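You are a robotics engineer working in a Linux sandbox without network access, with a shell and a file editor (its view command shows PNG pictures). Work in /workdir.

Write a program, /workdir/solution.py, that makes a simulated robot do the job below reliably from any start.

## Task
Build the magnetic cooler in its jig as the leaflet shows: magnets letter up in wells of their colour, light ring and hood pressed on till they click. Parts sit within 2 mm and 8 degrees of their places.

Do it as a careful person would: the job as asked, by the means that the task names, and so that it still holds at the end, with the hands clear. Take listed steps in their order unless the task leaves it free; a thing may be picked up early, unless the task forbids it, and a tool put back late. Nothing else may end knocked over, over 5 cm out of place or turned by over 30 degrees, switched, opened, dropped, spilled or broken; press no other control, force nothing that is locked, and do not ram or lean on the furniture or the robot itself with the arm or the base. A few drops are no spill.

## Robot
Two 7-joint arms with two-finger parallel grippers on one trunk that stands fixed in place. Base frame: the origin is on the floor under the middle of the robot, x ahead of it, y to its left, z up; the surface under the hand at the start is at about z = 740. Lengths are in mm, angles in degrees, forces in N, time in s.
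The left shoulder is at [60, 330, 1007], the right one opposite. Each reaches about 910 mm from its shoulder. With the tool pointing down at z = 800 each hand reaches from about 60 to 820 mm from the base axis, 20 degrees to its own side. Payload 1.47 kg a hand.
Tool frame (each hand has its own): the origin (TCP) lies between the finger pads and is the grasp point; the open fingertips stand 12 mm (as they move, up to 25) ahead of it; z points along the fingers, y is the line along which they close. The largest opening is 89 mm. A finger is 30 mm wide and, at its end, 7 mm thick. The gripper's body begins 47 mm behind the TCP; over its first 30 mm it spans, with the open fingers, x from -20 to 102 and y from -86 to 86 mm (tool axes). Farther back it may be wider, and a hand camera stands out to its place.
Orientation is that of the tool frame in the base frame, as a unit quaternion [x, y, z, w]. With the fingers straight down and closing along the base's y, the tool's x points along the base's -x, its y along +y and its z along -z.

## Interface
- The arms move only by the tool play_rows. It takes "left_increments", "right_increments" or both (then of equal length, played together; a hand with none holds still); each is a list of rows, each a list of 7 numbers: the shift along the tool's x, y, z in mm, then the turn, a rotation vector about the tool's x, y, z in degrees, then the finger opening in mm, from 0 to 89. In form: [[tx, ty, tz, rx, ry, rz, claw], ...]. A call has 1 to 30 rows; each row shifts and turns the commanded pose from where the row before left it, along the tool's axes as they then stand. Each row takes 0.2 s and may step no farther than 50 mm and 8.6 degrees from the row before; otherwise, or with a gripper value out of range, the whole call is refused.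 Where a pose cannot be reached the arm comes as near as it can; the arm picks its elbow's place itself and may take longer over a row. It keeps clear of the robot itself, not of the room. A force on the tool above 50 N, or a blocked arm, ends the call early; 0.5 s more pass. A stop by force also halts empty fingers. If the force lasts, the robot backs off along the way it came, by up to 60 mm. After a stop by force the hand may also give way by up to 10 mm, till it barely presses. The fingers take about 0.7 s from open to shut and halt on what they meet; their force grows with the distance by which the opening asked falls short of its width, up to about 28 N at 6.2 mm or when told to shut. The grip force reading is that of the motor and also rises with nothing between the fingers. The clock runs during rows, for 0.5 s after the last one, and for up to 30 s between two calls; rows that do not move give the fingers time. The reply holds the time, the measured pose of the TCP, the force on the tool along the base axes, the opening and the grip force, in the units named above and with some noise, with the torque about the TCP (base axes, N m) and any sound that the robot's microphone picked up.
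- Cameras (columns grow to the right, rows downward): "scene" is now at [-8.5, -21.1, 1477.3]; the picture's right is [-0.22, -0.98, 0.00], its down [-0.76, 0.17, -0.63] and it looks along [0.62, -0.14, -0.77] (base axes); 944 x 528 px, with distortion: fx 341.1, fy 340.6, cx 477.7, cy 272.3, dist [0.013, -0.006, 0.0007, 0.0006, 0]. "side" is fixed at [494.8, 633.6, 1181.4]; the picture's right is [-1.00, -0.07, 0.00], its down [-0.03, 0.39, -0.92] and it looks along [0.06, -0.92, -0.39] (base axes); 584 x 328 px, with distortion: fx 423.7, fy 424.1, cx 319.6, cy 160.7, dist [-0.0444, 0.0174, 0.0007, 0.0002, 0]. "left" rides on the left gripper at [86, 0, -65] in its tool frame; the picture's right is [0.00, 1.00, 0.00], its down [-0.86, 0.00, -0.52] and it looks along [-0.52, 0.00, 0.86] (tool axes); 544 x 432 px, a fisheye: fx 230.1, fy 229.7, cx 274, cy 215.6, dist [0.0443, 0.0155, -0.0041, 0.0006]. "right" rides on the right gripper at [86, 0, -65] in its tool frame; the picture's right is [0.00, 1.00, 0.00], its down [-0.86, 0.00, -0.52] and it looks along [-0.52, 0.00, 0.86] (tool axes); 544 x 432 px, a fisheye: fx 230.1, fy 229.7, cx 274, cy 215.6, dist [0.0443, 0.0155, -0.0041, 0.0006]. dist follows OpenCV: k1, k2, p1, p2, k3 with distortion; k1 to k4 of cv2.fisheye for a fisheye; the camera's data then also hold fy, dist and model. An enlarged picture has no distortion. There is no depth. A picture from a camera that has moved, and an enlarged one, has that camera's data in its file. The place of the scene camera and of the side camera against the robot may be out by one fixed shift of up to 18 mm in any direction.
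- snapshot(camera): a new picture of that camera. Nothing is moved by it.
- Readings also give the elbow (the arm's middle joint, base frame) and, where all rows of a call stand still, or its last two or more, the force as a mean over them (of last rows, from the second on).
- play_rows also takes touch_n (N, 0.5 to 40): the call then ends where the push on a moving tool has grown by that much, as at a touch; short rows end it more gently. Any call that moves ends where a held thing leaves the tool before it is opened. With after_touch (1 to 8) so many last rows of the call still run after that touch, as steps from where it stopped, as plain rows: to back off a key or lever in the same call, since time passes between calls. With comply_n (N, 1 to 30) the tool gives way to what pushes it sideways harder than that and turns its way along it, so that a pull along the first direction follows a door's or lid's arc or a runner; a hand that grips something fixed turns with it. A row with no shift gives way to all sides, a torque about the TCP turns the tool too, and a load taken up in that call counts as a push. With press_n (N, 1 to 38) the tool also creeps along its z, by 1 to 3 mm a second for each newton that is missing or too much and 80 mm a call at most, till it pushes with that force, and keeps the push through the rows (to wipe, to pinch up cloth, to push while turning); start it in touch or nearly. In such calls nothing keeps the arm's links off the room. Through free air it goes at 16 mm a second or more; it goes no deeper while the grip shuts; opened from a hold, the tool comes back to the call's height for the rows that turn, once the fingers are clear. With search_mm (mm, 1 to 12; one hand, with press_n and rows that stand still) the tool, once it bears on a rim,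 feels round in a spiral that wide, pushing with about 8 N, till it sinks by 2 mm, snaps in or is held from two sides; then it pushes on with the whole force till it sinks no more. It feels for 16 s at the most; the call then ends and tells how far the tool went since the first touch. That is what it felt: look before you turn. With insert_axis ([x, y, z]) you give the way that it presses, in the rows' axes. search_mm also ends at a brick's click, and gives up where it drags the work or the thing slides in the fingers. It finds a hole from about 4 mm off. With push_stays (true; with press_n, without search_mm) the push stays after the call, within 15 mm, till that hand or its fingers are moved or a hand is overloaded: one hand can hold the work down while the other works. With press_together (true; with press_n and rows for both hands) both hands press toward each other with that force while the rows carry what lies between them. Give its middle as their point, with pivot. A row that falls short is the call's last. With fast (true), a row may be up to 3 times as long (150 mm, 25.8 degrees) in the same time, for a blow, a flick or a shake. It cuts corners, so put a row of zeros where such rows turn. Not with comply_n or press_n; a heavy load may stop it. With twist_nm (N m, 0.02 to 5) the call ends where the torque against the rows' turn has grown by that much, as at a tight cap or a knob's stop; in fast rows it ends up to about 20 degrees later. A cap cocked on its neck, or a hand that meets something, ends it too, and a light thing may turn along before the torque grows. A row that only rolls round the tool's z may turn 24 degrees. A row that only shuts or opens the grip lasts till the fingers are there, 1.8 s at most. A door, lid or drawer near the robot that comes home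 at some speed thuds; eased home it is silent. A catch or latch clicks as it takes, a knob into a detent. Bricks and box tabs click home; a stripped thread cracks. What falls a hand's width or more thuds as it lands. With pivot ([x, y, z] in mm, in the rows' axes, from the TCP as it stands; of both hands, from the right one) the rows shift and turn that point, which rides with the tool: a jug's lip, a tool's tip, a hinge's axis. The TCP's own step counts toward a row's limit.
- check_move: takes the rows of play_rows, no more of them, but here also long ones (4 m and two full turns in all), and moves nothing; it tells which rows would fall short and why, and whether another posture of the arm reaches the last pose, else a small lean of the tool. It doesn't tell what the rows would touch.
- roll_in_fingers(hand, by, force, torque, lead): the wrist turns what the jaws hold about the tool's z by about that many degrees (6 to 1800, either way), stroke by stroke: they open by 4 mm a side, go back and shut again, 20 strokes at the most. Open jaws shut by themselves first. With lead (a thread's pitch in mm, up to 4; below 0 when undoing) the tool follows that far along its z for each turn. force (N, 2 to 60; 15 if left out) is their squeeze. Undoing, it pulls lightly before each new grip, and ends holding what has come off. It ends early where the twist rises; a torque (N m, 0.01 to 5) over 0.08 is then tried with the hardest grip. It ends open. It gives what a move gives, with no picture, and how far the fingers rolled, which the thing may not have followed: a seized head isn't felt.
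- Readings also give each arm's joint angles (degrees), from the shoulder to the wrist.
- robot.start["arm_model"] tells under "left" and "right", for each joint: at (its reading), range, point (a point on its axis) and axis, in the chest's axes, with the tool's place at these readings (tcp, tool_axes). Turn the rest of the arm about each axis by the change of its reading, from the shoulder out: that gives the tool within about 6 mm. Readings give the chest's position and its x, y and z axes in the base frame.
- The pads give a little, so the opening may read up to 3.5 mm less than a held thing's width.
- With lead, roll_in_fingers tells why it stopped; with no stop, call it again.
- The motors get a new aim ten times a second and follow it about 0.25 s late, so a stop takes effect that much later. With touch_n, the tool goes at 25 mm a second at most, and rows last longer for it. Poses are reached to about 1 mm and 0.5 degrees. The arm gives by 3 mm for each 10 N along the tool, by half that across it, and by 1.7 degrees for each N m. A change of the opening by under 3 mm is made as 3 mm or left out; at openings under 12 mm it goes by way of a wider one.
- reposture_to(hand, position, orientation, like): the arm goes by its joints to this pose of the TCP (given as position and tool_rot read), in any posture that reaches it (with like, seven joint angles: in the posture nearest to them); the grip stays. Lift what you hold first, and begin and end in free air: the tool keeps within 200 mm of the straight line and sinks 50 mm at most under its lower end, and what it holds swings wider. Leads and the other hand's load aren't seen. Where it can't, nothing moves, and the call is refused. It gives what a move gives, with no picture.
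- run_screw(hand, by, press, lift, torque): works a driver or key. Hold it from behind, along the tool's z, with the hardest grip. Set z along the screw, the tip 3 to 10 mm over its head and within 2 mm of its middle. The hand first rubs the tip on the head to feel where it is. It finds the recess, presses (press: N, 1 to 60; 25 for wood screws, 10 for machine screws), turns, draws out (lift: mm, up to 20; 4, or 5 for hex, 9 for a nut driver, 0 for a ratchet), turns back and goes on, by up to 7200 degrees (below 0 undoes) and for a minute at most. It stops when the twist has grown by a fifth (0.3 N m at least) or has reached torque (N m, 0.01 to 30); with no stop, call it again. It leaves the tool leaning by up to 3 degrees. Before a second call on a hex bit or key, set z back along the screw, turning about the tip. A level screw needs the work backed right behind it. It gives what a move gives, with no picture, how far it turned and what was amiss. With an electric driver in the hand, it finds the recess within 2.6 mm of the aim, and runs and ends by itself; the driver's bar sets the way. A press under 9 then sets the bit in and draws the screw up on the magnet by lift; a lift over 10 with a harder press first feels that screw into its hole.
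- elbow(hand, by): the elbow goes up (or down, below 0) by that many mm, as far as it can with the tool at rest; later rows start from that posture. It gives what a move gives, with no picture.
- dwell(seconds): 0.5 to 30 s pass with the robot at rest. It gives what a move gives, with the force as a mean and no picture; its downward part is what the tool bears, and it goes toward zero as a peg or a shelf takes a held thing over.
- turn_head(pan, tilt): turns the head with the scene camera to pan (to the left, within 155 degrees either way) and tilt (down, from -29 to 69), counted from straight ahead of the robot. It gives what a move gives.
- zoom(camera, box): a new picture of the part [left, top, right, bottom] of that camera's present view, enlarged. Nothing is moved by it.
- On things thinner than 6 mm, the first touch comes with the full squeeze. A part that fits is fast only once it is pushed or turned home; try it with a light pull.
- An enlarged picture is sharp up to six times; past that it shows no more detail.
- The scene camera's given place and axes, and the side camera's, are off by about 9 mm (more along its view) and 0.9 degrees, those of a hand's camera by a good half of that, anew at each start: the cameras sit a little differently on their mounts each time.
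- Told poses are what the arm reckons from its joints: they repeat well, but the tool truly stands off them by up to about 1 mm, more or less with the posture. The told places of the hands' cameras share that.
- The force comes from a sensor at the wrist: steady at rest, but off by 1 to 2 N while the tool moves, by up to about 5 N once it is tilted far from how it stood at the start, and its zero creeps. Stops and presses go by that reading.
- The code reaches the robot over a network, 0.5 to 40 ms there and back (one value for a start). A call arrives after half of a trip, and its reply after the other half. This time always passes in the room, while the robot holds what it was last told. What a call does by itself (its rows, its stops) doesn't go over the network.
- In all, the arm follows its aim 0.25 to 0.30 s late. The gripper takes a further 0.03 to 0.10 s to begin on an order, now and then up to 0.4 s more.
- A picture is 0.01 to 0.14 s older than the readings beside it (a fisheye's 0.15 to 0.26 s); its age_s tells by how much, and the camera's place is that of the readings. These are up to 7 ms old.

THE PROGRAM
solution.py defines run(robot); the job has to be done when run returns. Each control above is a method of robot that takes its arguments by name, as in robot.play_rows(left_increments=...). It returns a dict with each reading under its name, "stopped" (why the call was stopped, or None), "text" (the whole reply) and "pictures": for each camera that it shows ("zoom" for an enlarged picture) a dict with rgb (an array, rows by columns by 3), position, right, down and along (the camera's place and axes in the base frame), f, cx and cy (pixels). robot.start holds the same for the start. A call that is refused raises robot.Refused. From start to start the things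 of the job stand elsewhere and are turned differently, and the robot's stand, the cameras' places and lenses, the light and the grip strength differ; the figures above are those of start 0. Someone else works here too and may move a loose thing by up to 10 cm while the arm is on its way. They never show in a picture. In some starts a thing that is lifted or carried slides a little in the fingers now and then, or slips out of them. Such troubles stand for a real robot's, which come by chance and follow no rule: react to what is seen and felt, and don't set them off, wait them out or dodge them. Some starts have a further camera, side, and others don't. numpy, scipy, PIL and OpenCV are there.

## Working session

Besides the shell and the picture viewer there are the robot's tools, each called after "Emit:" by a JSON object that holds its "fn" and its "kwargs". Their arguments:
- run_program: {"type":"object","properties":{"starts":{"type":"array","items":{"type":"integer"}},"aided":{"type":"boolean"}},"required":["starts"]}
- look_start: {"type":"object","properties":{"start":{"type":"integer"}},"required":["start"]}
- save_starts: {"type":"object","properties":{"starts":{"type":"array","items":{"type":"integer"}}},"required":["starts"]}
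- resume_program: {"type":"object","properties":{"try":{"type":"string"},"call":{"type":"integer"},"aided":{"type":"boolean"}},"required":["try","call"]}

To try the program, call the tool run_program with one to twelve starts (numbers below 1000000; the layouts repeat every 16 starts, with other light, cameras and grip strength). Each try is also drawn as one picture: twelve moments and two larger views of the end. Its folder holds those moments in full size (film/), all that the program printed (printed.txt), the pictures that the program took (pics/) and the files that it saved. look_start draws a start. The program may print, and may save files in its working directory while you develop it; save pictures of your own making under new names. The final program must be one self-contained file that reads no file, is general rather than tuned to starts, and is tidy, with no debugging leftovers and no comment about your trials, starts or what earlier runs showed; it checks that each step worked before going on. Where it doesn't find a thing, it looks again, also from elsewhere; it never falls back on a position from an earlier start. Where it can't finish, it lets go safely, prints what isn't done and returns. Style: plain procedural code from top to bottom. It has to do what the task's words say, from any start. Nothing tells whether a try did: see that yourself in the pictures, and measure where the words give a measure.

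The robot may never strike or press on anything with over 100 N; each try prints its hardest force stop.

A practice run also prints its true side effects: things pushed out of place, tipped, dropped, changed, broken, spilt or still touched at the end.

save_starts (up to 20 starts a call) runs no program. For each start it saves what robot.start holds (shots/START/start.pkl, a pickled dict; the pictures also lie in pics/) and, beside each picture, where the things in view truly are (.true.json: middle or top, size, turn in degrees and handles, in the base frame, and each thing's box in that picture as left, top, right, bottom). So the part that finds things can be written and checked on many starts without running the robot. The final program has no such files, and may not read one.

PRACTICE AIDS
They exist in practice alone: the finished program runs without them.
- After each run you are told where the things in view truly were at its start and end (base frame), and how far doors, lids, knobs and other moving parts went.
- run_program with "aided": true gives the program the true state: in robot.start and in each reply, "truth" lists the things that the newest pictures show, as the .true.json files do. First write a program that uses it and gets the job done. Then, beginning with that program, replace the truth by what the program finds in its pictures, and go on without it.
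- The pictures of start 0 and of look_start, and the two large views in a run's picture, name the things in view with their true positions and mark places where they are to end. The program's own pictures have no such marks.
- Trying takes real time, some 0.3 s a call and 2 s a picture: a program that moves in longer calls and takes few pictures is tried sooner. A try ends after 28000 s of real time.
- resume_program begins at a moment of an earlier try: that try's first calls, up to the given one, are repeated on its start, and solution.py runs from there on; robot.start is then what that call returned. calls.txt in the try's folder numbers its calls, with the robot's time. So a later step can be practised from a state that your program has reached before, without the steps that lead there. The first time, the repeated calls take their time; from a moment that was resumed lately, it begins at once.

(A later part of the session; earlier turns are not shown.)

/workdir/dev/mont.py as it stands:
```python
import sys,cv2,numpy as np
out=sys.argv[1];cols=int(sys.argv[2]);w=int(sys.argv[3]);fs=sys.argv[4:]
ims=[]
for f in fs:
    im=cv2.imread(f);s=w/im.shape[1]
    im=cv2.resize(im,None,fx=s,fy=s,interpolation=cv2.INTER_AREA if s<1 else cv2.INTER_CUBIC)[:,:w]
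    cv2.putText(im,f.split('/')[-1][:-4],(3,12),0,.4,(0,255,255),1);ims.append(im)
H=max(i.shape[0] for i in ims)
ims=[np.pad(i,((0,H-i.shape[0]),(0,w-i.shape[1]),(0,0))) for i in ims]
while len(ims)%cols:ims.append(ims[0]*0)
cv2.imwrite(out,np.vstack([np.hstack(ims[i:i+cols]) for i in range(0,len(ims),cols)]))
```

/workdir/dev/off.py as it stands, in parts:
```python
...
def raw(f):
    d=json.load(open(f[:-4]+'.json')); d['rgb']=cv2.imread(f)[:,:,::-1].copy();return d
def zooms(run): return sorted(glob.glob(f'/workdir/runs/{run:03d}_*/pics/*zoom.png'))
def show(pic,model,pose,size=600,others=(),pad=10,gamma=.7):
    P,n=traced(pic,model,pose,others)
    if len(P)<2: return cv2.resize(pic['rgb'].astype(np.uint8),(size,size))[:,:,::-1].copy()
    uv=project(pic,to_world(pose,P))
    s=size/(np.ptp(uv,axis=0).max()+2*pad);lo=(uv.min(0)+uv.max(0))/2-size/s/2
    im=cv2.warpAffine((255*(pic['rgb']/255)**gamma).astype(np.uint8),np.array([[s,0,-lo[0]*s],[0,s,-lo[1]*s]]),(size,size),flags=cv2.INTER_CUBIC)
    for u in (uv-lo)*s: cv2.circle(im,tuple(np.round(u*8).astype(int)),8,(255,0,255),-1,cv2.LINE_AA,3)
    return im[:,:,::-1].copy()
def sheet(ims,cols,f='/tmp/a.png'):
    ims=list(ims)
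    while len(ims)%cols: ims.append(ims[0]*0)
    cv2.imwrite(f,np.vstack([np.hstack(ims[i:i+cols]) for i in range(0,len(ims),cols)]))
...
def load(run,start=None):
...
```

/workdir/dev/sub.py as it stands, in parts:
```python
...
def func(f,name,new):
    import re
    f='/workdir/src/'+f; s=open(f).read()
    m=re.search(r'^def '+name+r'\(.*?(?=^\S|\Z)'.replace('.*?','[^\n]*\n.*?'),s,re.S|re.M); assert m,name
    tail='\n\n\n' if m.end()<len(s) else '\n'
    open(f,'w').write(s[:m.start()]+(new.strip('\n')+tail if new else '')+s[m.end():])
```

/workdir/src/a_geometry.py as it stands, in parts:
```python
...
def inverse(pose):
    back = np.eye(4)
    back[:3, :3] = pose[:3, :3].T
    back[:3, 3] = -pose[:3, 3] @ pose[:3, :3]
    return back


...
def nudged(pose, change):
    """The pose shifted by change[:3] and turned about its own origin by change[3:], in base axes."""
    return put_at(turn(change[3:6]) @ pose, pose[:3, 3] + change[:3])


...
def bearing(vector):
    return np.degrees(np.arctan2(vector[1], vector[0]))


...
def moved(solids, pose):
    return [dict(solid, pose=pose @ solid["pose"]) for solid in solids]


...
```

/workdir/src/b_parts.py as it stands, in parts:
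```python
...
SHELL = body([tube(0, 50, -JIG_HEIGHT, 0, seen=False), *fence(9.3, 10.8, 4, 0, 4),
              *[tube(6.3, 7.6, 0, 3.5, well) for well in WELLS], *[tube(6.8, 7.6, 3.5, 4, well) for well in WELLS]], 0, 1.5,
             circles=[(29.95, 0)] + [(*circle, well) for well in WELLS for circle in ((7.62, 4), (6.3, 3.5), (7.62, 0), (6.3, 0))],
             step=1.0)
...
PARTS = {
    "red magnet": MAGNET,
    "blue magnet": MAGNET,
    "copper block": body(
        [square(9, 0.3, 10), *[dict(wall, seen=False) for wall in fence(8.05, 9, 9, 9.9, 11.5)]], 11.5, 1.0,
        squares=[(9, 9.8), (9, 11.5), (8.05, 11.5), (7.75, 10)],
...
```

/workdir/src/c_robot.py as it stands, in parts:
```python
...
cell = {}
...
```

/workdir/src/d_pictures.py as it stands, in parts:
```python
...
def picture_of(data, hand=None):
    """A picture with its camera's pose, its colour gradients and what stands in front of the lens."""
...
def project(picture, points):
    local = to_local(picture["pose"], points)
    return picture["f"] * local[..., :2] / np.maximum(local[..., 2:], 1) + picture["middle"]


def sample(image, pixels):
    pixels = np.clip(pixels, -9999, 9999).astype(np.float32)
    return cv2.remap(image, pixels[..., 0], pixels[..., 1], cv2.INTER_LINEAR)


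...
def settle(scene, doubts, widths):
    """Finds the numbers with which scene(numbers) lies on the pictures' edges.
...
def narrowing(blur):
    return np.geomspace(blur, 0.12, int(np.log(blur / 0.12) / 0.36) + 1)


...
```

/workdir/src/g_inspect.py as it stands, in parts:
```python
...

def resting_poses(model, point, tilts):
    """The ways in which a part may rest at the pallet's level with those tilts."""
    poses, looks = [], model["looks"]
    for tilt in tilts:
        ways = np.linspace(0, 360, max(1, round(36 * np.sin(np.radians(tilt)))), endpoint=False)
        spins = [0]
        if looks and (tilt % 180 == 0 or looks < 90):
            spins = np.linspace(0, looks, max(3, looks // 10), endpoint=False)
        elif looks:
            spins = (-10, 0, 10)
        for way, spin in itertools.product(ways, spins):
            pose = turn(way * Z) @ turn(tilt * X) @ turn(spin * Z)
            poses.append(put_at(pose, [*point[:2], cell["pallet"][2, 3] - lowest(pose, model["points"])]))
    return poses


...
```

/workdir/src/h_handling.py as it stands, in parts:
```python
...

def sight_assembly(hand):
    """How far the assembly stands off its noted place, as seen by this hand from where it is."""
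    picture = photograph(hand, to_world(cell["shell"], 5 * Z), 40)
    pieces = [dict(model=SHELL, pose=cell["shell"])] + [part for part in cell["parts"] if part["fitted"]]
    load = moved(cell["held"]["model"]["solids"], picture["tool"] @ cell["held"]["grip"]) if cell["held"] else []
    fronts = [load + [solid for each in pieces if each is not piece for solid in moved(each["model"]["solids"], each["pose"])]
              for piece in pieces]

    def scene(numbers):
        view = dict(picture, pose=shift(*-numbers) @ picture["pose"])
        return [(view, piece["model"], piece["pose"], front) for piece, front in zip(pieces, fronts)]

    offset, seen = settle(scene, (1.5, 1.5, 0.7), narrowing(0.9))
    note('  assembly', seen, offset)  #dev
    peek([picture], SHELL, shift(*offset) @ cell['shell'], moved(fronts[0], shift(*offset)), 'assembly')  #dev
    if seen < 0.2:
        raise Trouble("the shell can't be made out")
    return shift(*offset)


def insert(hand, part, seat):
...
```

```bash
cd /workdir && grep -h "RES\|TEXT" runs/020*/log.txt | sed 's/  */ /g' | cut -c1-220; grep -h "held\|free" runs/020*/log.txt | sed 's/  */ /g' | cut -c1-220 | sed -n '1,6p;27,32p'
```

```text
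 524.8 RES 0 [-0.81 -1.07] [0.08 0.99 1.14] 3.3/1/4 2.7/0/4 2.7/1/3 2.9/3/2 3.1/1/4 2.4/2/4 2.4/2/4 [624.0, -130.0, 773.0] T1 Y-180.0 [767.0, 779.0]
 545.7 RES 1 [-0.81 -1.07] [-0.22 -1.2 0.65] 3.4/1/5 3.6/2/5 3.6/3/6 3.5/2/5 3.5/2/5 [624.0, -133.0, 774.0] T4 Y-180.0 [767.0, 780.0]
 560.9 RES 0 [-1.07 0. ] [-0.61 -0.43 0.35] 3.9/1/3 3.0/0/2 3.0/1/3 [624.0, -130.0, 773.0] T0 Y-180.0 [767.0, 779.0]
 578.0 RES 1 [-1.07 0. ] [-0.92 -0.71 0.31] 3.8/0/3 4.0/2/4 3.9/2/4 3.8/1/3 3.8/1/3 [623.0, -129.0, 774.0] T4 Y180.0 [767.0, 780.0]
 602.3 RES 0 [1. 0.] [-1.14 -0.29 0.54] 2.7/2/3 2.7/3/3 2.8/2/3 2.7/2/2 2.8/4/2 2.8/3/4 2.8/3/4 2.8/1/4 2.8/1/4 [624.0, -130.0, 773.0] T1 Y-180.0 [767.0, 779.0]
 623.4 RES 1 [1. 0.] [-0.88 -1.19 1.26] 3.1/0/3 2.9/1/4 3.0/2/4 3.0/1/3 3.0/1/3 [625.0, -130.0, 774.0] T4 Y-180.0 [767.0, 780.0]
 638.2 RES 0 [-0.52 0. ] [-1. -1.27 1.14] 3.1/1/4 2.3/1/3 2.3/1/3 [625.0, -130.0, 773.0] T0 Y-180.0 [767.0, 779.0]
 662.1 RES 1 [-0.52 0. ] [-0.75 -1.05 0.93] 3.3/1/3 3.3/3/5 3.3/2/5 3.2/1/4 3.2/1/4 [625.0, -130.0, 774.0] T4 Y-180.0 [767.0, 780.0]
 683.3 RES 0 [-0.7 0.97] [-1.09 -0.67 0.48] 3.4/1/4 2.8/1/3 2.7/1/3 3.1/6/1 3.4/7/1 2.8/2/3 2.8/2/3 2.8/2/3 2.8/2/3 [624.0, -130.0, 773.0] T0 Y-180.0 [767.0, 779.0]
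 699.4 RES 1 [-0.7 0.97] [-1.25 -0.16 0.62] 3.7/1/3 3.5/1/4 3.6/3/4 3.6/1/3 3.6/1/3 [623.0, -129.0, 774.0] T4 Y-180.0 [767.0, 780.0]
 724.5 RES 0 [0.77 0. ] [-1.26 0.11 0.58] 2.5/0/3 2.5/2/4 2.5/3/4 2.6/3/2 2.6/3/2 2.4/2/4 2.4/2/4 2.5/1/3 2.5/1/3 [624.0, -130.0, 773.0] T1 Y-180.0 [767.0, 779.0]
 749.6 RES 1 [0.77 0. ] [-1.19 -0.9 1.46] 2.8/0/3 2.7/2/4 2.6/3/6 2.8/1/3 2.8/1/3 [624.0, -130.0, 774.0] T4 Y180.0 [767.0, 780.0]
 770.8 RES 0 [-0.62 0.66] [-1.19 -0.71 1.3 ] 2.7/1/4 1.9/0/3 1.9/1/3 2.4/6/1 2.6/7/1 1.9/3/2 1.9/0/3 1.9/2/2 1.9/2/4 [624.0, -130.0, 773.0] T1 Y-180.0 [767.0, 779.0]
 791.8 RES 1 [-0.62 0.66] [-1.11 -0.15 0.46] 3.9/2/4 3.9/2/5 4.0/3/5 3.9/1/4 3.9/1/4 [624.0, -129.0, 774.0] T4 Y180.0 [767.0, 780.0]
 804.2 RES 0 [-0.67 -0.79] [-1.41 0.23 0.5 ] 3.6/1/4 3.6/1/4 2.7/1/3 2.7/1/3 [624.0, -130.0, 773.0] T1 Y180.0 [767.0, 779.0]
 820.1 RES 1 [-0.67 -0.79] [-1.19 0.16 0.32] 3.8/1/4 3.7/3/5 3.9/3/6 3.8/0/4 3.8/0/4 [623.0, -130.0, 774.0] T4 Y180.0 [767.0, 780.0]
 511.0 held 0.72 [-0.02 0.01 0.03 -0.22 -0.13 0.05] 18.0
 511.0 free 0.72 [-0.07 0.03 0.08 -0.37 -0.16 0.02]
 527.8 held 0.7 [-0.06 0. 0.06 -0.04 -0.12 -0.04] 18.0
 527.8 free 0.7 [-0.14 0.01 0.14 -0.08 -0.18 -0.1 ]
 548.8 held 0.69 [-0.05 0.01 0.04 -0.03 -0.03 -0.08] 18.0
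 548.8 free 0.69 [-0.14 0.02 0.13 -0.05 -0.08 -0.07]
 774.0 held 0.69 [ 0.01 -0. -0.01 0.02 0.02 0. ] 18.0
 774.0 free 0.69 [ 0.03 -0.01 -0.04 0.03 0.04 0.01]
 795.0 held 0.7 [ 0. 0.01 0. 0. 0.05 -0. ] 18.0
 795.0 free 0.7 [-0. 0.01 0.01 0. 0.05 0. ]
 807.2 held 0.7 [ 0. -0.01 -0. 0.02 -0.03 -0.07] 18.0
 807.2 free 0.7 [ 0.05 -0.02 -0.05 0.02 0. -0.11]
```

```bash
cd /workdir && cat > dev/lg.sh <<'E'
#!/bin/bash
# lg.sh run start from to [exclude]
sed -E "s/(left|right) joints allow[^|]*//; s/\{[^}]*\}//; s/np.float64\(([0-9]*)[0-9.]*\)/\1/; s/array//" /workdir/runs/$(printf %03d $1)_start$2/log.txt | grep -v "TEXT *$" | awk -v a=$3 -v b=$4 '$1>=a&&$1<=b' | grep -v "${5:-steady\|bear \|free \|mount \| cal }" | sed 's/  */ /g; s/TRUE [a-z ]*/T/; s/\[ /[/g' | cut -c1-190
E
chmod +x dev/lg.sh; dev/lg.sh 19 2 405 630 'steady\|free\|plan_moving'; dev/lg.sh 19 7 139 161;  dev/lg.sh 19 7 365 400; ls runs/019_start7 | grep "^k01[456]\|^k03[789]"
```

```text
 407.4 held 0.68 [-0.09 0.03 0.05 0.16 -0.09 0.07] 17.9
 407.4 assembly 0.33 [0.17 1.41 0.3 ]
 412.3 insert copper block 0 [0.19 0.25 7.1 -0.01 0.17 0.11] [0. -0.4 0.7] T[525.0, -29.0, 777.0] T1 Y180.0 [771.0, 782.0]
 429.5 TEXT | the left tool went since the first touch: [-2.9, 1.1, -2.9]
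 429.5 searched [-2.61 1.05 4.2 -0.13 -0.06 -0.23] [0.7 0. 8.8] T[522.0, -28.0, 774.0] T0 Y179.0 [768.0, 779.0]
 432.3 TROUBLE the left arm didn't get to its goal (it fell short)
 436.6 inspect left copper block [0.65] [524.58 -29.47 771.93] 13.86 T[525.0, -30.0, 772.0] T14 Y177.0 [764.0, 779.0]
 436.6 marked 19.99 11.74
 436.6 assembly 0.39 [-0.02 0.69 0.43]
 436.6 AT SEAT copper block [0.25 -0.2 2.1 -0.02 13.77 -2.68]
 445.8 inspect left cooling tile [0.93] [555. 100.31 762.1 ] 0.26 T[555.0, 100.0, 762.0] T0 Y-90.0 [760.0, 764.0]
 453.3 pick left cooling tile 0.9 [-0.77 0.01 -0. -0.01 -0.04 -0.03] [-0. 0. 23.08] (24, ([0.16, 0.24, -0. ]))
 462.1 closed 14.7 28.2 [0. 0.1 0. ]
 478.2 inspect left cooling tile [0.88] [424.85 14.83 753.62] 1.24 T[425.0, 15.0, 754.0] T0 Y4.0 [752.0, 756.0]
 482.8 pick left cooling tile 0.83 [-0.28 -0.15 0.01 0.01 0.01 0.21] [-9. 0. 24.08] (223, ([-0.22, -1.21, 0. ]))
 491.1 closed 15.4 19.7 [0.5 -0.3 0.1]
 507.2 inspect left cooling tile [0.9] [425.04 14.05 753.72] 1.0 T[425.0, 14.0, 754.0] T0 Y-86.0 [752.0, 756.0]
 511.3 pick left cooling tile 0.9 [-0.11 -0.27 -0.02 -0.01 0.05 0.19] [9. 0. 24.08] (43, ([-0.1 , -1.02, 0. ]))
 519.7 TEXT | stopped in row 2 (left hand): the held thing left the tool; the commanded pose is now the measured one
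 519.7 closed 7.7 0.1 [0.6 0.5 1.5]
 519.7 TROUBLE the cooling tile isn't in the fingers
 524.0 inspect left cooling tile [0.87] [426.07 9.5 753.47] 1.36 T[426.0, 10.0, 754.0] T0 Y-86.0 [752.0, 756.0]
 534.1 pick left cooling tile 0.85 [0.25 -0.05 0. 0.05 0.01 0.1 ] [9. 0. 24.08] (315, ([-1.34, -0.27, 0. ]))
 540.2 closed 14.7 20.2 [0.5 -0.1 -0.3]
 558.8 inspect left cooling tile [0.88] [425.36 14.97 753.62] 1.2 T[425.0, 15.0, 754.0] T0 Y94.0 [752.0, 756.0]
 562.9 pick left cooling tile 0.87 [0.01 0.24 -0.01 -0.01 0.07 0.19] [9. 0. 24.08] (43, ([0.13, -1.19, 0. ]))
 571.1 closed 14.7 19.1 [0.7 -0.3 -0.1]
 587.1 inspect left cooling tile [0.89] [424.87 15.34 753.29] 0.85 T[425.0, 15.0, 754.0] T0 Y-176.0 [752.0, 756.0]
 591.4 pick left cooling tile 0.77 [-0.99 0.13 0.02 0. 0.01 0.08] [-9. 0. 24.08] (223, ([0.07, -0.82, 0. ]))
 600.1 closed 15.4 28.1 [0.6 -0.6 -0.1]
 616.0 inspect left cooling tile [0.9] [425.65 12.18 754.03] 1.19 T[426.0, 12.0, 754.0] T0 Y94.0 [752.0, 756.0]
 620.2 pick left cooling tile 0.76 [0.18 0.18 0.02 0. 0.14 0.15] [-12. 0. 24.08] (223, ([-0.25, -1.15, 0. ]))
 628.4 closed 7.0 0.0 [0.5 -0.9 3.7]
 628.4 TROUBLE the cooling tile isn't in the fingers
 143.6 inspect right red magnet [0.44 0.44 0.57] [639.97 -139.14 748.14] 81.27 T[616.0, -71.0, 757.0] T0 Y-90.0 [752.0, 762.0]
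 160.2 TROUBLE can't see which way up the red magnet lies
 373.6 inspect left blue magnet [0.71] [652.54 207.82 745.65] 0.87 T[653.0, 208.0, 745.0] T0 Y-144.0 [740.0, 750.0]
 373.6 marked 33.91 35.77
 387.3 inspect left blue magnet [0.75] [652.92 208.02 745.33] 0.38 T[653.0, 208.0, 745.0] T0 Y-144.0 [740.0, 750.0]
 387.3 marked 28.66 37.51
k0143_010_magnet.jpg
k0143_011_magnet.jpg
k0165_012_magnet.jpg
k0165_013_magnet.jpg
k0373_040_magnet.jpg
k0373_041_magnet.jpg
k0387_042_magnet.jpg
k0387_043_magnet.jpg
```

```bash
cd /workdir && python3 - <<'E'
import json,glob,numpy as np
for s in range(16):
    T={}
    for f in glob.glob(f'/workdir/shots/{s}/pics/*.true.json'):
        for t in json.load(open(f))['things']:
            if 'centre' in t: T[t['name'],tuple(t['centre'])]=t
    T=list(T.values());P=np.array([t for t in T if t['name']=='cooler pallet'][0]['centre'])
    print(s,P[:2],[( (t['centre']-P).astype(int).tolist(),[int(x) for x in t['size']],t['yaw'],t['tilt'],t['foot_top_z']) for t in T if 'cooler leaflet' in t['name']],sum(t['name']=='disc magnet' for t in T),' '.join(f"{t['name'].split()[1][:3]}({t['centre'][0]-P[0]:.0f},{t['centre'][1]-P[1]:.0f},{t['foot_top_z'][0]-752:.0f},T{t['tilt']})" for t in T if t.get('size',[99])[0]<70 and t['name']!='cooler shell' and (t['centre'][0]-P[0]>145)))
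E
```

```text
0 [ 585. -180.] [] 6 
1 [ 485. -130.] [([319, 110, 121], [420, 193, 265], -78.0, 0, [740.0, 1005.0])] 6 mag(151,-47,0,T0)
2 [485. -30.] [] 6 
3 [ 535. -130.] [] 6 mag(167,145,-12,T0)
4 [635. -30.] [] 6 
5 [635.  20.] [] 6 
6 [485. -30.] [] 6 mag(169,-28,-12,T0)
7 [485.  20.] [] 5 mag(153,-160,0,T0)
8 [ 535. -130.] [] 6 
9 [635.  20.] [] 6 
10 [ 485. -180.] [] 6 mag(156,137,0,T0)
11 [585.  20.] [] 6 rin(146,-197,0,T0)
12 [ 585. -130.] [] 6 mag(151,198,0,T0)
13 [ 585. -130.] [] 6 
14 [485. -80.] [] 6 
15 [ 535. -130.] [] 6 blo(171,-3,-12,T54)
```

```bash
cd /workdir && ls runs/019_start7/film; python3 - <<'E'
import cv2,glob
im=cv2.imread('/workdir/runs/019_start7/film.png');print(im.shape)
E
```

```text
00_0s.png
01_25s.png
02_63s.png
03_89s.png
04_126s.png
05_162s.png
06_233s.png
07_288s.png
08_358s.png
09_463s.png
10_634s.png
11_747s.png
(1000, 1280, 3)
```

```bash
cd /workdir && ls shots/*/pics/*side.png; python3 - <<'E'
import cv2,glob,json,numpy as np,sys
sys.path.insert(0,'dev')
from off import *
ims=[]
for s in range(16):
    d=raw(f'/workdir/shots/{s}/pics/000_scene.png');T=json.load(open(f'/workdir/shots/{s}/pics/000_scene.true.json'))['things']
    P=np.array([t for t in T if t['name']=='cooler pallet'][0]['centre'])
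    p=picture_of(d);xs,ys=np.arange(420,-230,-2.6),np.arange(520,-420,-2.6)
    G=P+np.stack(np.broadcast_arrays(xs[:,None],ys[None],-12),-1)
    im=sample(p['rgb'],project(p,G)).astype(np.uint8)[:,:,::-1].copy()
    for x in(160,200,240): cv2.line(im,(0,int((420-x)/2.6)),(25,int((420-x)/2.6)),(0,0,255));cv2.line(im,(335,int((420-x)/2.6)),(365,int((420-x)/2.6)),(0,0,255))
    cv2.putText(im,str(s),(3,14),0,.5,(0,255,255));ims.append(im)
sheet(ims,4)
E
```

```text
shots/0/pics/000_side.png
shots/1/pics/000_side.png
shots/10/pics/000_side.png
shots/11/pics/000_side.png
shots/12/pics/000_side.png
shots/13/pics/000_side.png
shots/14/pics/000_side.png
shots/15/pics/000_side.png
shots/2/pics/000_side.png
shots/3/pics/000_side.png
shots/4/pics/000_side.png
shots/5/pics/000_side.png
shots/6/pics/000_side.png
shots/7/pics/000_side.png
shots/8/pics/000_side.png
shots/9/pics/000_side.png
```

View /tmp/a.png

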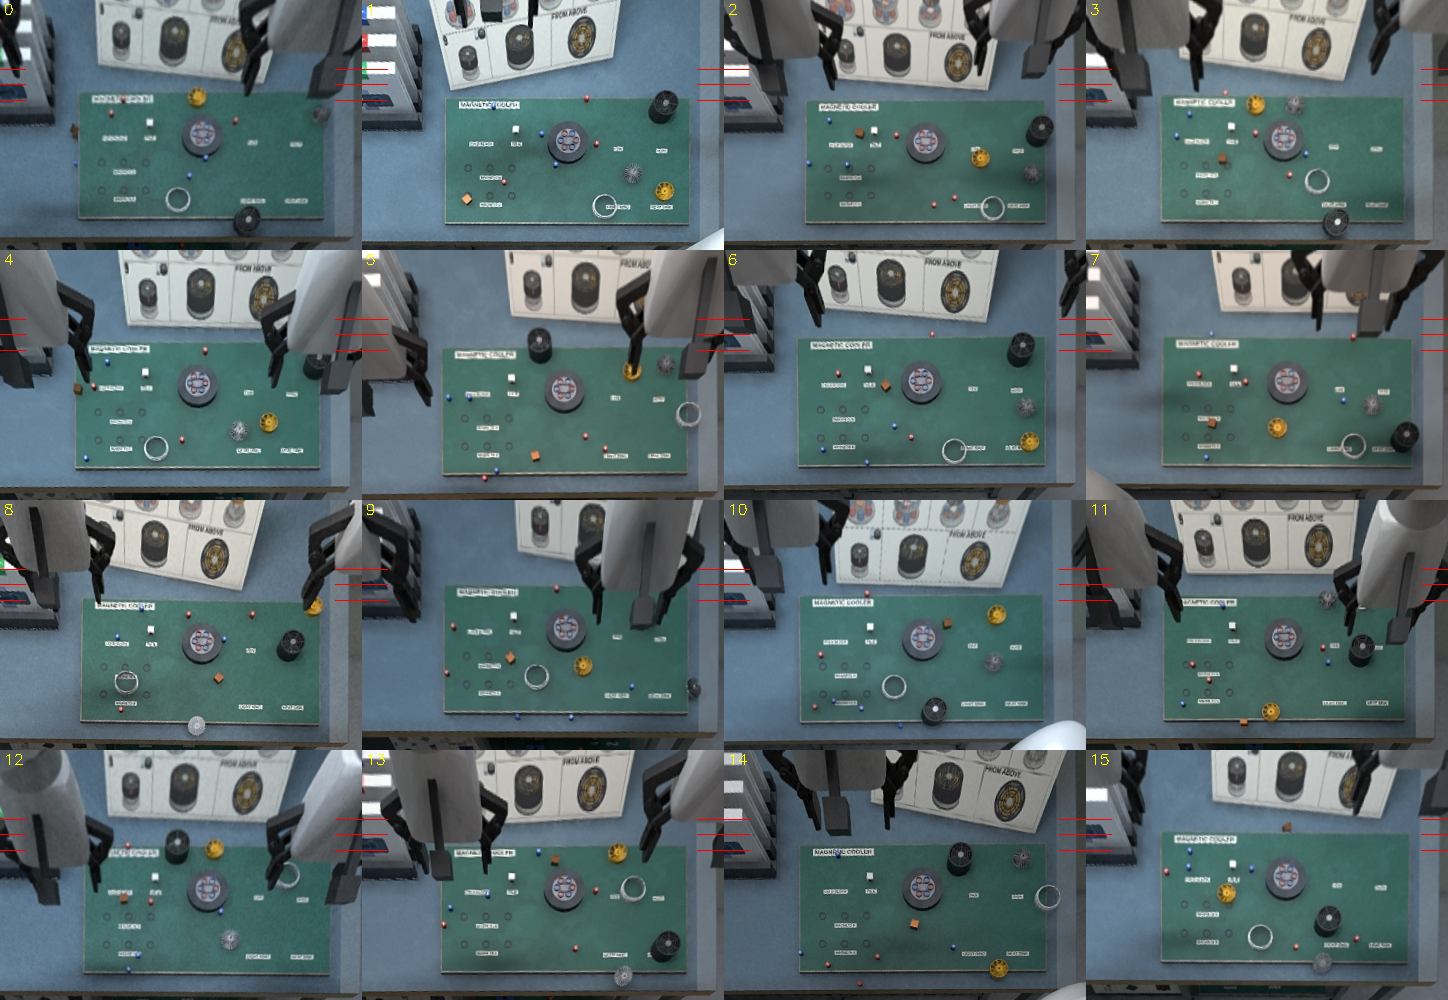

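```bash
cd /workdir && python3 - <<'E'
import json
print({(d['width'] if 'width' in d else 0,round(d.get('f',0)),d.get('model'),round(d['dist'][0],2)) for d in [json.load(open(f'/workdir/shots/{s}/pics/000_scene.json')) for s in range(16)]})
import sys;sys.path.insert(0,'dev');from sub import *
func('h_handling.py','sight_assembly','')
s=open('src/g_inspect.py').read()
s=s.replace('''def resting_poses(''','''def sight_assembly(pictures, level_doubt):
    """Notes where the assembly stands, since it has some play in the jig. Tells how much higher than noted it looks."""
    pieces = [dict(model=SHELL, pose=cell["shell"])] + [part for part in cell["parts"] if part["fitted"]]
    fronts = [[solid for part in cell["parts"] if part is not piece for solid in moved(part["model"]["solids"], part["pose"])]
              + (moved(SHELL["solids"], cell["shell"]) if piece is not pieces[0] else []) for piece in pieces]

    def motion(x, y, z, yaw):
        return nudged(cell["shell"], np.array([x, y, z, 0, 0, yaw])) @ inverse(cell["shell"])

    def scene(numbers):
        views = [dict(picture, pose=inverse(motion(*numbers)) @ picture["pose"]) for picture in pictures]
        return [(view, piece["model"], piece["pose"], front) for view in views for piece, front in zip(pieces, fronts)]

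    (x, y, z, yaw), seen = settle(scene, (1.5, 1.5, level_doubt, 2), narrowing(0.9))
    note('  assembly', seen, np.array([x, y, z, yaw]))  #dev
    peek(pictures[-1:], SHELL, motion(x, y, z, yaw) @ cell['shell'], moved(fronts[0], motion(x, y, z, yaw)), 'assembly')  #dev
    if seen < 0.2:
        return 0.0
    for piece in pieces:
        piece["pose"] = motion(x, y, 0, yaw) @ piece["pose"]
    cell["shell"] = pieces[0]["pose"]
    return z


def resting_poses(''')
open('src/g_inspect.py','w').write(s)
E
cat > dev/f10.py <<'E'
from off import *
import copy
c,more,_=pickle.load(open(glob.glob('/workdir/runs/019_start12/c*insert_copper*')[0],'rb'));cell.update(c)
for p in cell['parts']: p['model']=PARTS[p['name']]
h=cell['working'];cell['reply'][h+'_opening']=18
ims=[]
def note(*a): out.append(f"{a[1]:.2f} z{a[2][2]:.2f}")
def peek(p,m,pose,o,t): ims.append(show(p[0],m,pose,480,o))
F=sorted(zooms(20),key=lambda f:int(f.split('/')[-1].split('_')[0]))[1::2]
for f in F:
    p=picture_of(raw(f),h);cell['held']['pose']=p['tool']@cell['held']['grip'];out=[]
    for d in(.7,.1,.05):
        keep=copy.deepcopy((cell['shell'],[q['pose'] for q in cell['parts']]))
        sight_assembly([p],d);out.append(str(np.r_[cell['shell'][:2,3],bearing(cell['shell'][:3,0])]))
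        if d!=.05:
            cell['shell']=keep[0]
            for q,k in zip(cell['parts'],keep[1]): q['pose']=k
    print(*out)
sheet([ims[2],ims[17],ims[-1]],3)
E
cd dev; python3 f10.py
```

```text
{(0, 382, 'radial', 0.01), (0, 370, 'radial', 0.01), (0, 448, 'radial', 0.01), (0, 402, 'radial', 0.01), (0, 418, 'radial', 0.01), (0, 373, 'radial', 0.01), (0, 342, 'radial', 0.01), (0, 444, 'radial', 0.01), (0, 374, 'radial', 0.01), (0, 412, 'radial', 0.01), (0, 371, 'radial', 0.01), (0, 368, 'radial', 0.01), (0, 341, 'radial', 0.01), (0, 394, 'radial', 0.01), (0, 338, 'radial', 0.01), (0, 344, 'radial', 0.01)}Traceback (most recent call last):
  File "/workdir/dev/f10.py", line 14, in <module>
    sight_assembly([p],d);out.append(str(np.r_[cell['shell'][:2,3],bearing(cell['shell'][:3,0])]))
    ~~~~~~~~~~~~~~^^^^^^^
  File "/workdir/src/g_inspect.py", line 74, in sight_assembly
    note('  assembly', seen, np.array([x, y, z, yaw]))  #dev
    ^^^^
NameError: name 'note' is not defined. Did you mean: 'None'?
```

View /tmp/a.png

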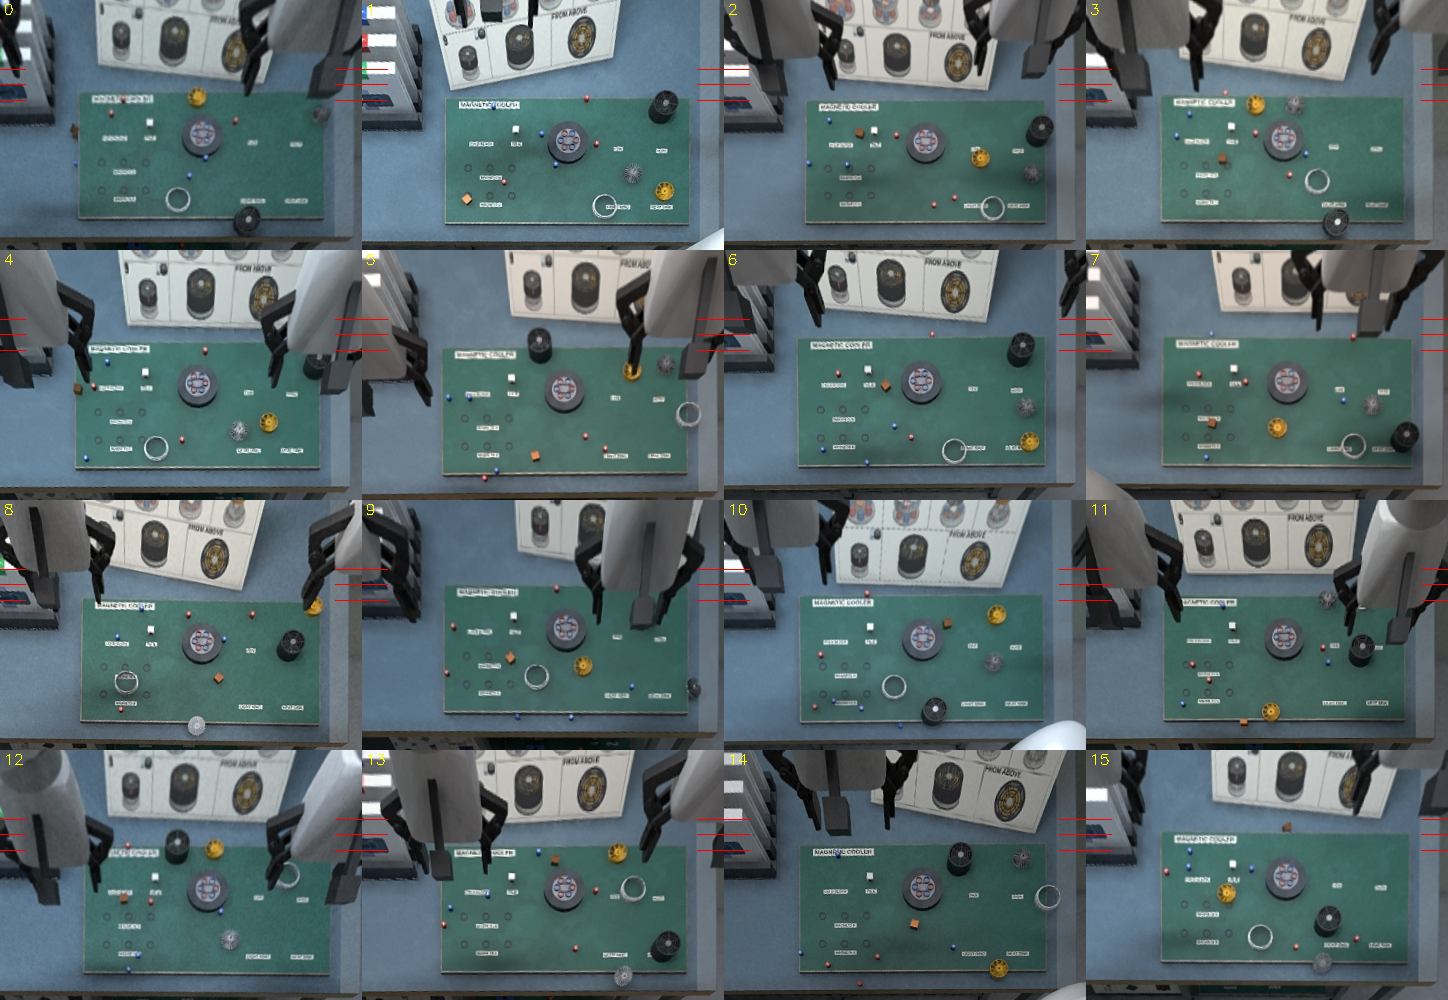

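```bash
cd /workdir/dev; rm -f /tmp/a.png; cat >> off.py <<'E'
def note(*a): pass
def peek(*a): pass
def truth(*a): return ''
def state(run,start,tag,k=0):
    f=[f for f in sorted(glob.glob(f'/workdir/runs/{run:03d}_start{start}/c*.pkl')) if tag in(f.split('/')[-1][6:-4],f.split('/')[-1][1:5])][k]
    c,more,_=pickle.load(open(f,'rb'));cell.update(c)
    for p in cell['parts']: p['model']=PARTS[p['name']]
    return more
E
sed -i "1s/.*/exec(open('off.py').read())/" f10.py; python3 f10.py
```

```text
0.44 z0.60 [ 624.84 -128.74  -87.6 ] 0.44 z0.35 [ 624.84 -128.57  -87.63] 0.42 z0.15 [ 624.84 -128.43  -87.68]
0.44 z0.64 [ 624.89 -130.69  -90.03] 0.44 z0.41 [ 624.89 -130.53  -90.05] 0.42 z0.19 [ 624.89 -130.37  -90.04]
0.43 z0.35 [ 624.47 -129.93  -89.99] 0.44 z0.22 [ 624.47 -129.85  -89.99] 0.44 z0.11 [ 624.47 -129.77  -89.96]
0.53 z0.31 [ 624.14 -130.22  -89.83] 0.53 z0.20 [ 624.15 -130.14  -89.83] 0.53 z0.10 [ 624.14 -130.08  -89.82]
0.53 z0.53 [ 623.94 -129.78  -89.92] 0.52 z0.35 [ 623.94 -129.67  -89.94] 0.52 z0.17 [ 623.93 -129.55  -89.91]
0.54 z0.70 [ 624.4  -130.3   -90.65] 0.54 z0.45 [ 624.4  -130.15  -90.7 ] 0.52 z0.21 [ 624.39 -129.99  -90.7 ]
0.52 z0.58 [ 624.28 -130.39  -90.7 ] 0.53 z0.39 [ 624.28 -130.26  -90.71] 0.52 z0.18 [ 624.27 -130.13  -90.71]
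0.53 z0.31 [ 624.53 -130.14  -90.68] 0.53 z0.20 [ 624.52 -130.07  -90.68] 0.53 z0.10 [ 624.52 -130.    -90.69]
0.53 z0.46 [ 624.05 -130.16  -90.29] 0.53 z0.30 [ 624.05 -130.06  -90.31] 0.52 z0.14 [ 624.04 -129.96  -90.31]
0.51 z0.51 [ 623.91 -129.61  -90.5 ] 0.51 z0.35 [ 623.9  -129.49  -90.52] 0.50 z0.17 [ 623.9  -129.37  -90.5 ]
0.52 z0.56 [ 623.91 -129.38  -90.56] 0.51 z0.36 [ 623.9  -129.25  -90.53] 0.49 z0.17 [ 623.88 -129.12  -90.49]
0.51 z0.58 [ 624.11 -129.84  -90.77] 0.51 z0.38 [ 624.1  -129.7   -90.75] 0.49 z0.17 [ 624.09 -129.56  -90.71]
0.49 z0.47 [ 624.1  -129.69  -90.75] 0.49 z0.30 [ 624.1  -129.58  -90.74] 0.48 z0.15 [ 624.1  -129.47  -90.73]
0.53 z0.56 [ 624.02 -129.69  -90.48] 0.54 z0.36 [ 624.03 -129.56  -90.46] 0.53 z0.17 [ 624.03 -129.43  -90.42]
0.54 z0.58 [ 623.71 -129.31  -90.39] 0.54 z0.39 [ 623.71 -129.18  -90.36] 0.52 z0.19 [ 623.71 -129.04  -90.33]
0.54 z0.37 [ 623.94 -129.35  -90.39] 0.54 z0.26 [ 623.94 -129.27  -90.38] 0.53 z0.12 [ 623.93 -129.18  -90.36]
```

View /tmp/a.png

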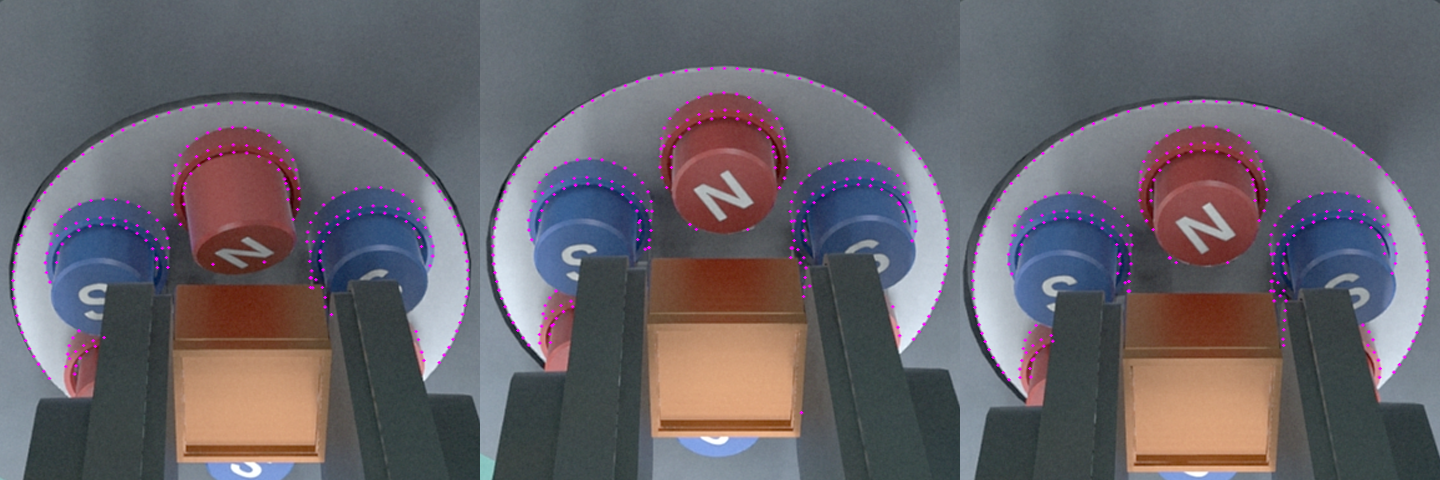

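```bash
cd /workdir; rm -f /tmp/a.png; python3 dev/mont.py /tmp/a.png 5 280 $(ls runs/019_start12/k0[345]*assembly.jpg | head -10)
```

```text
(no output)
```

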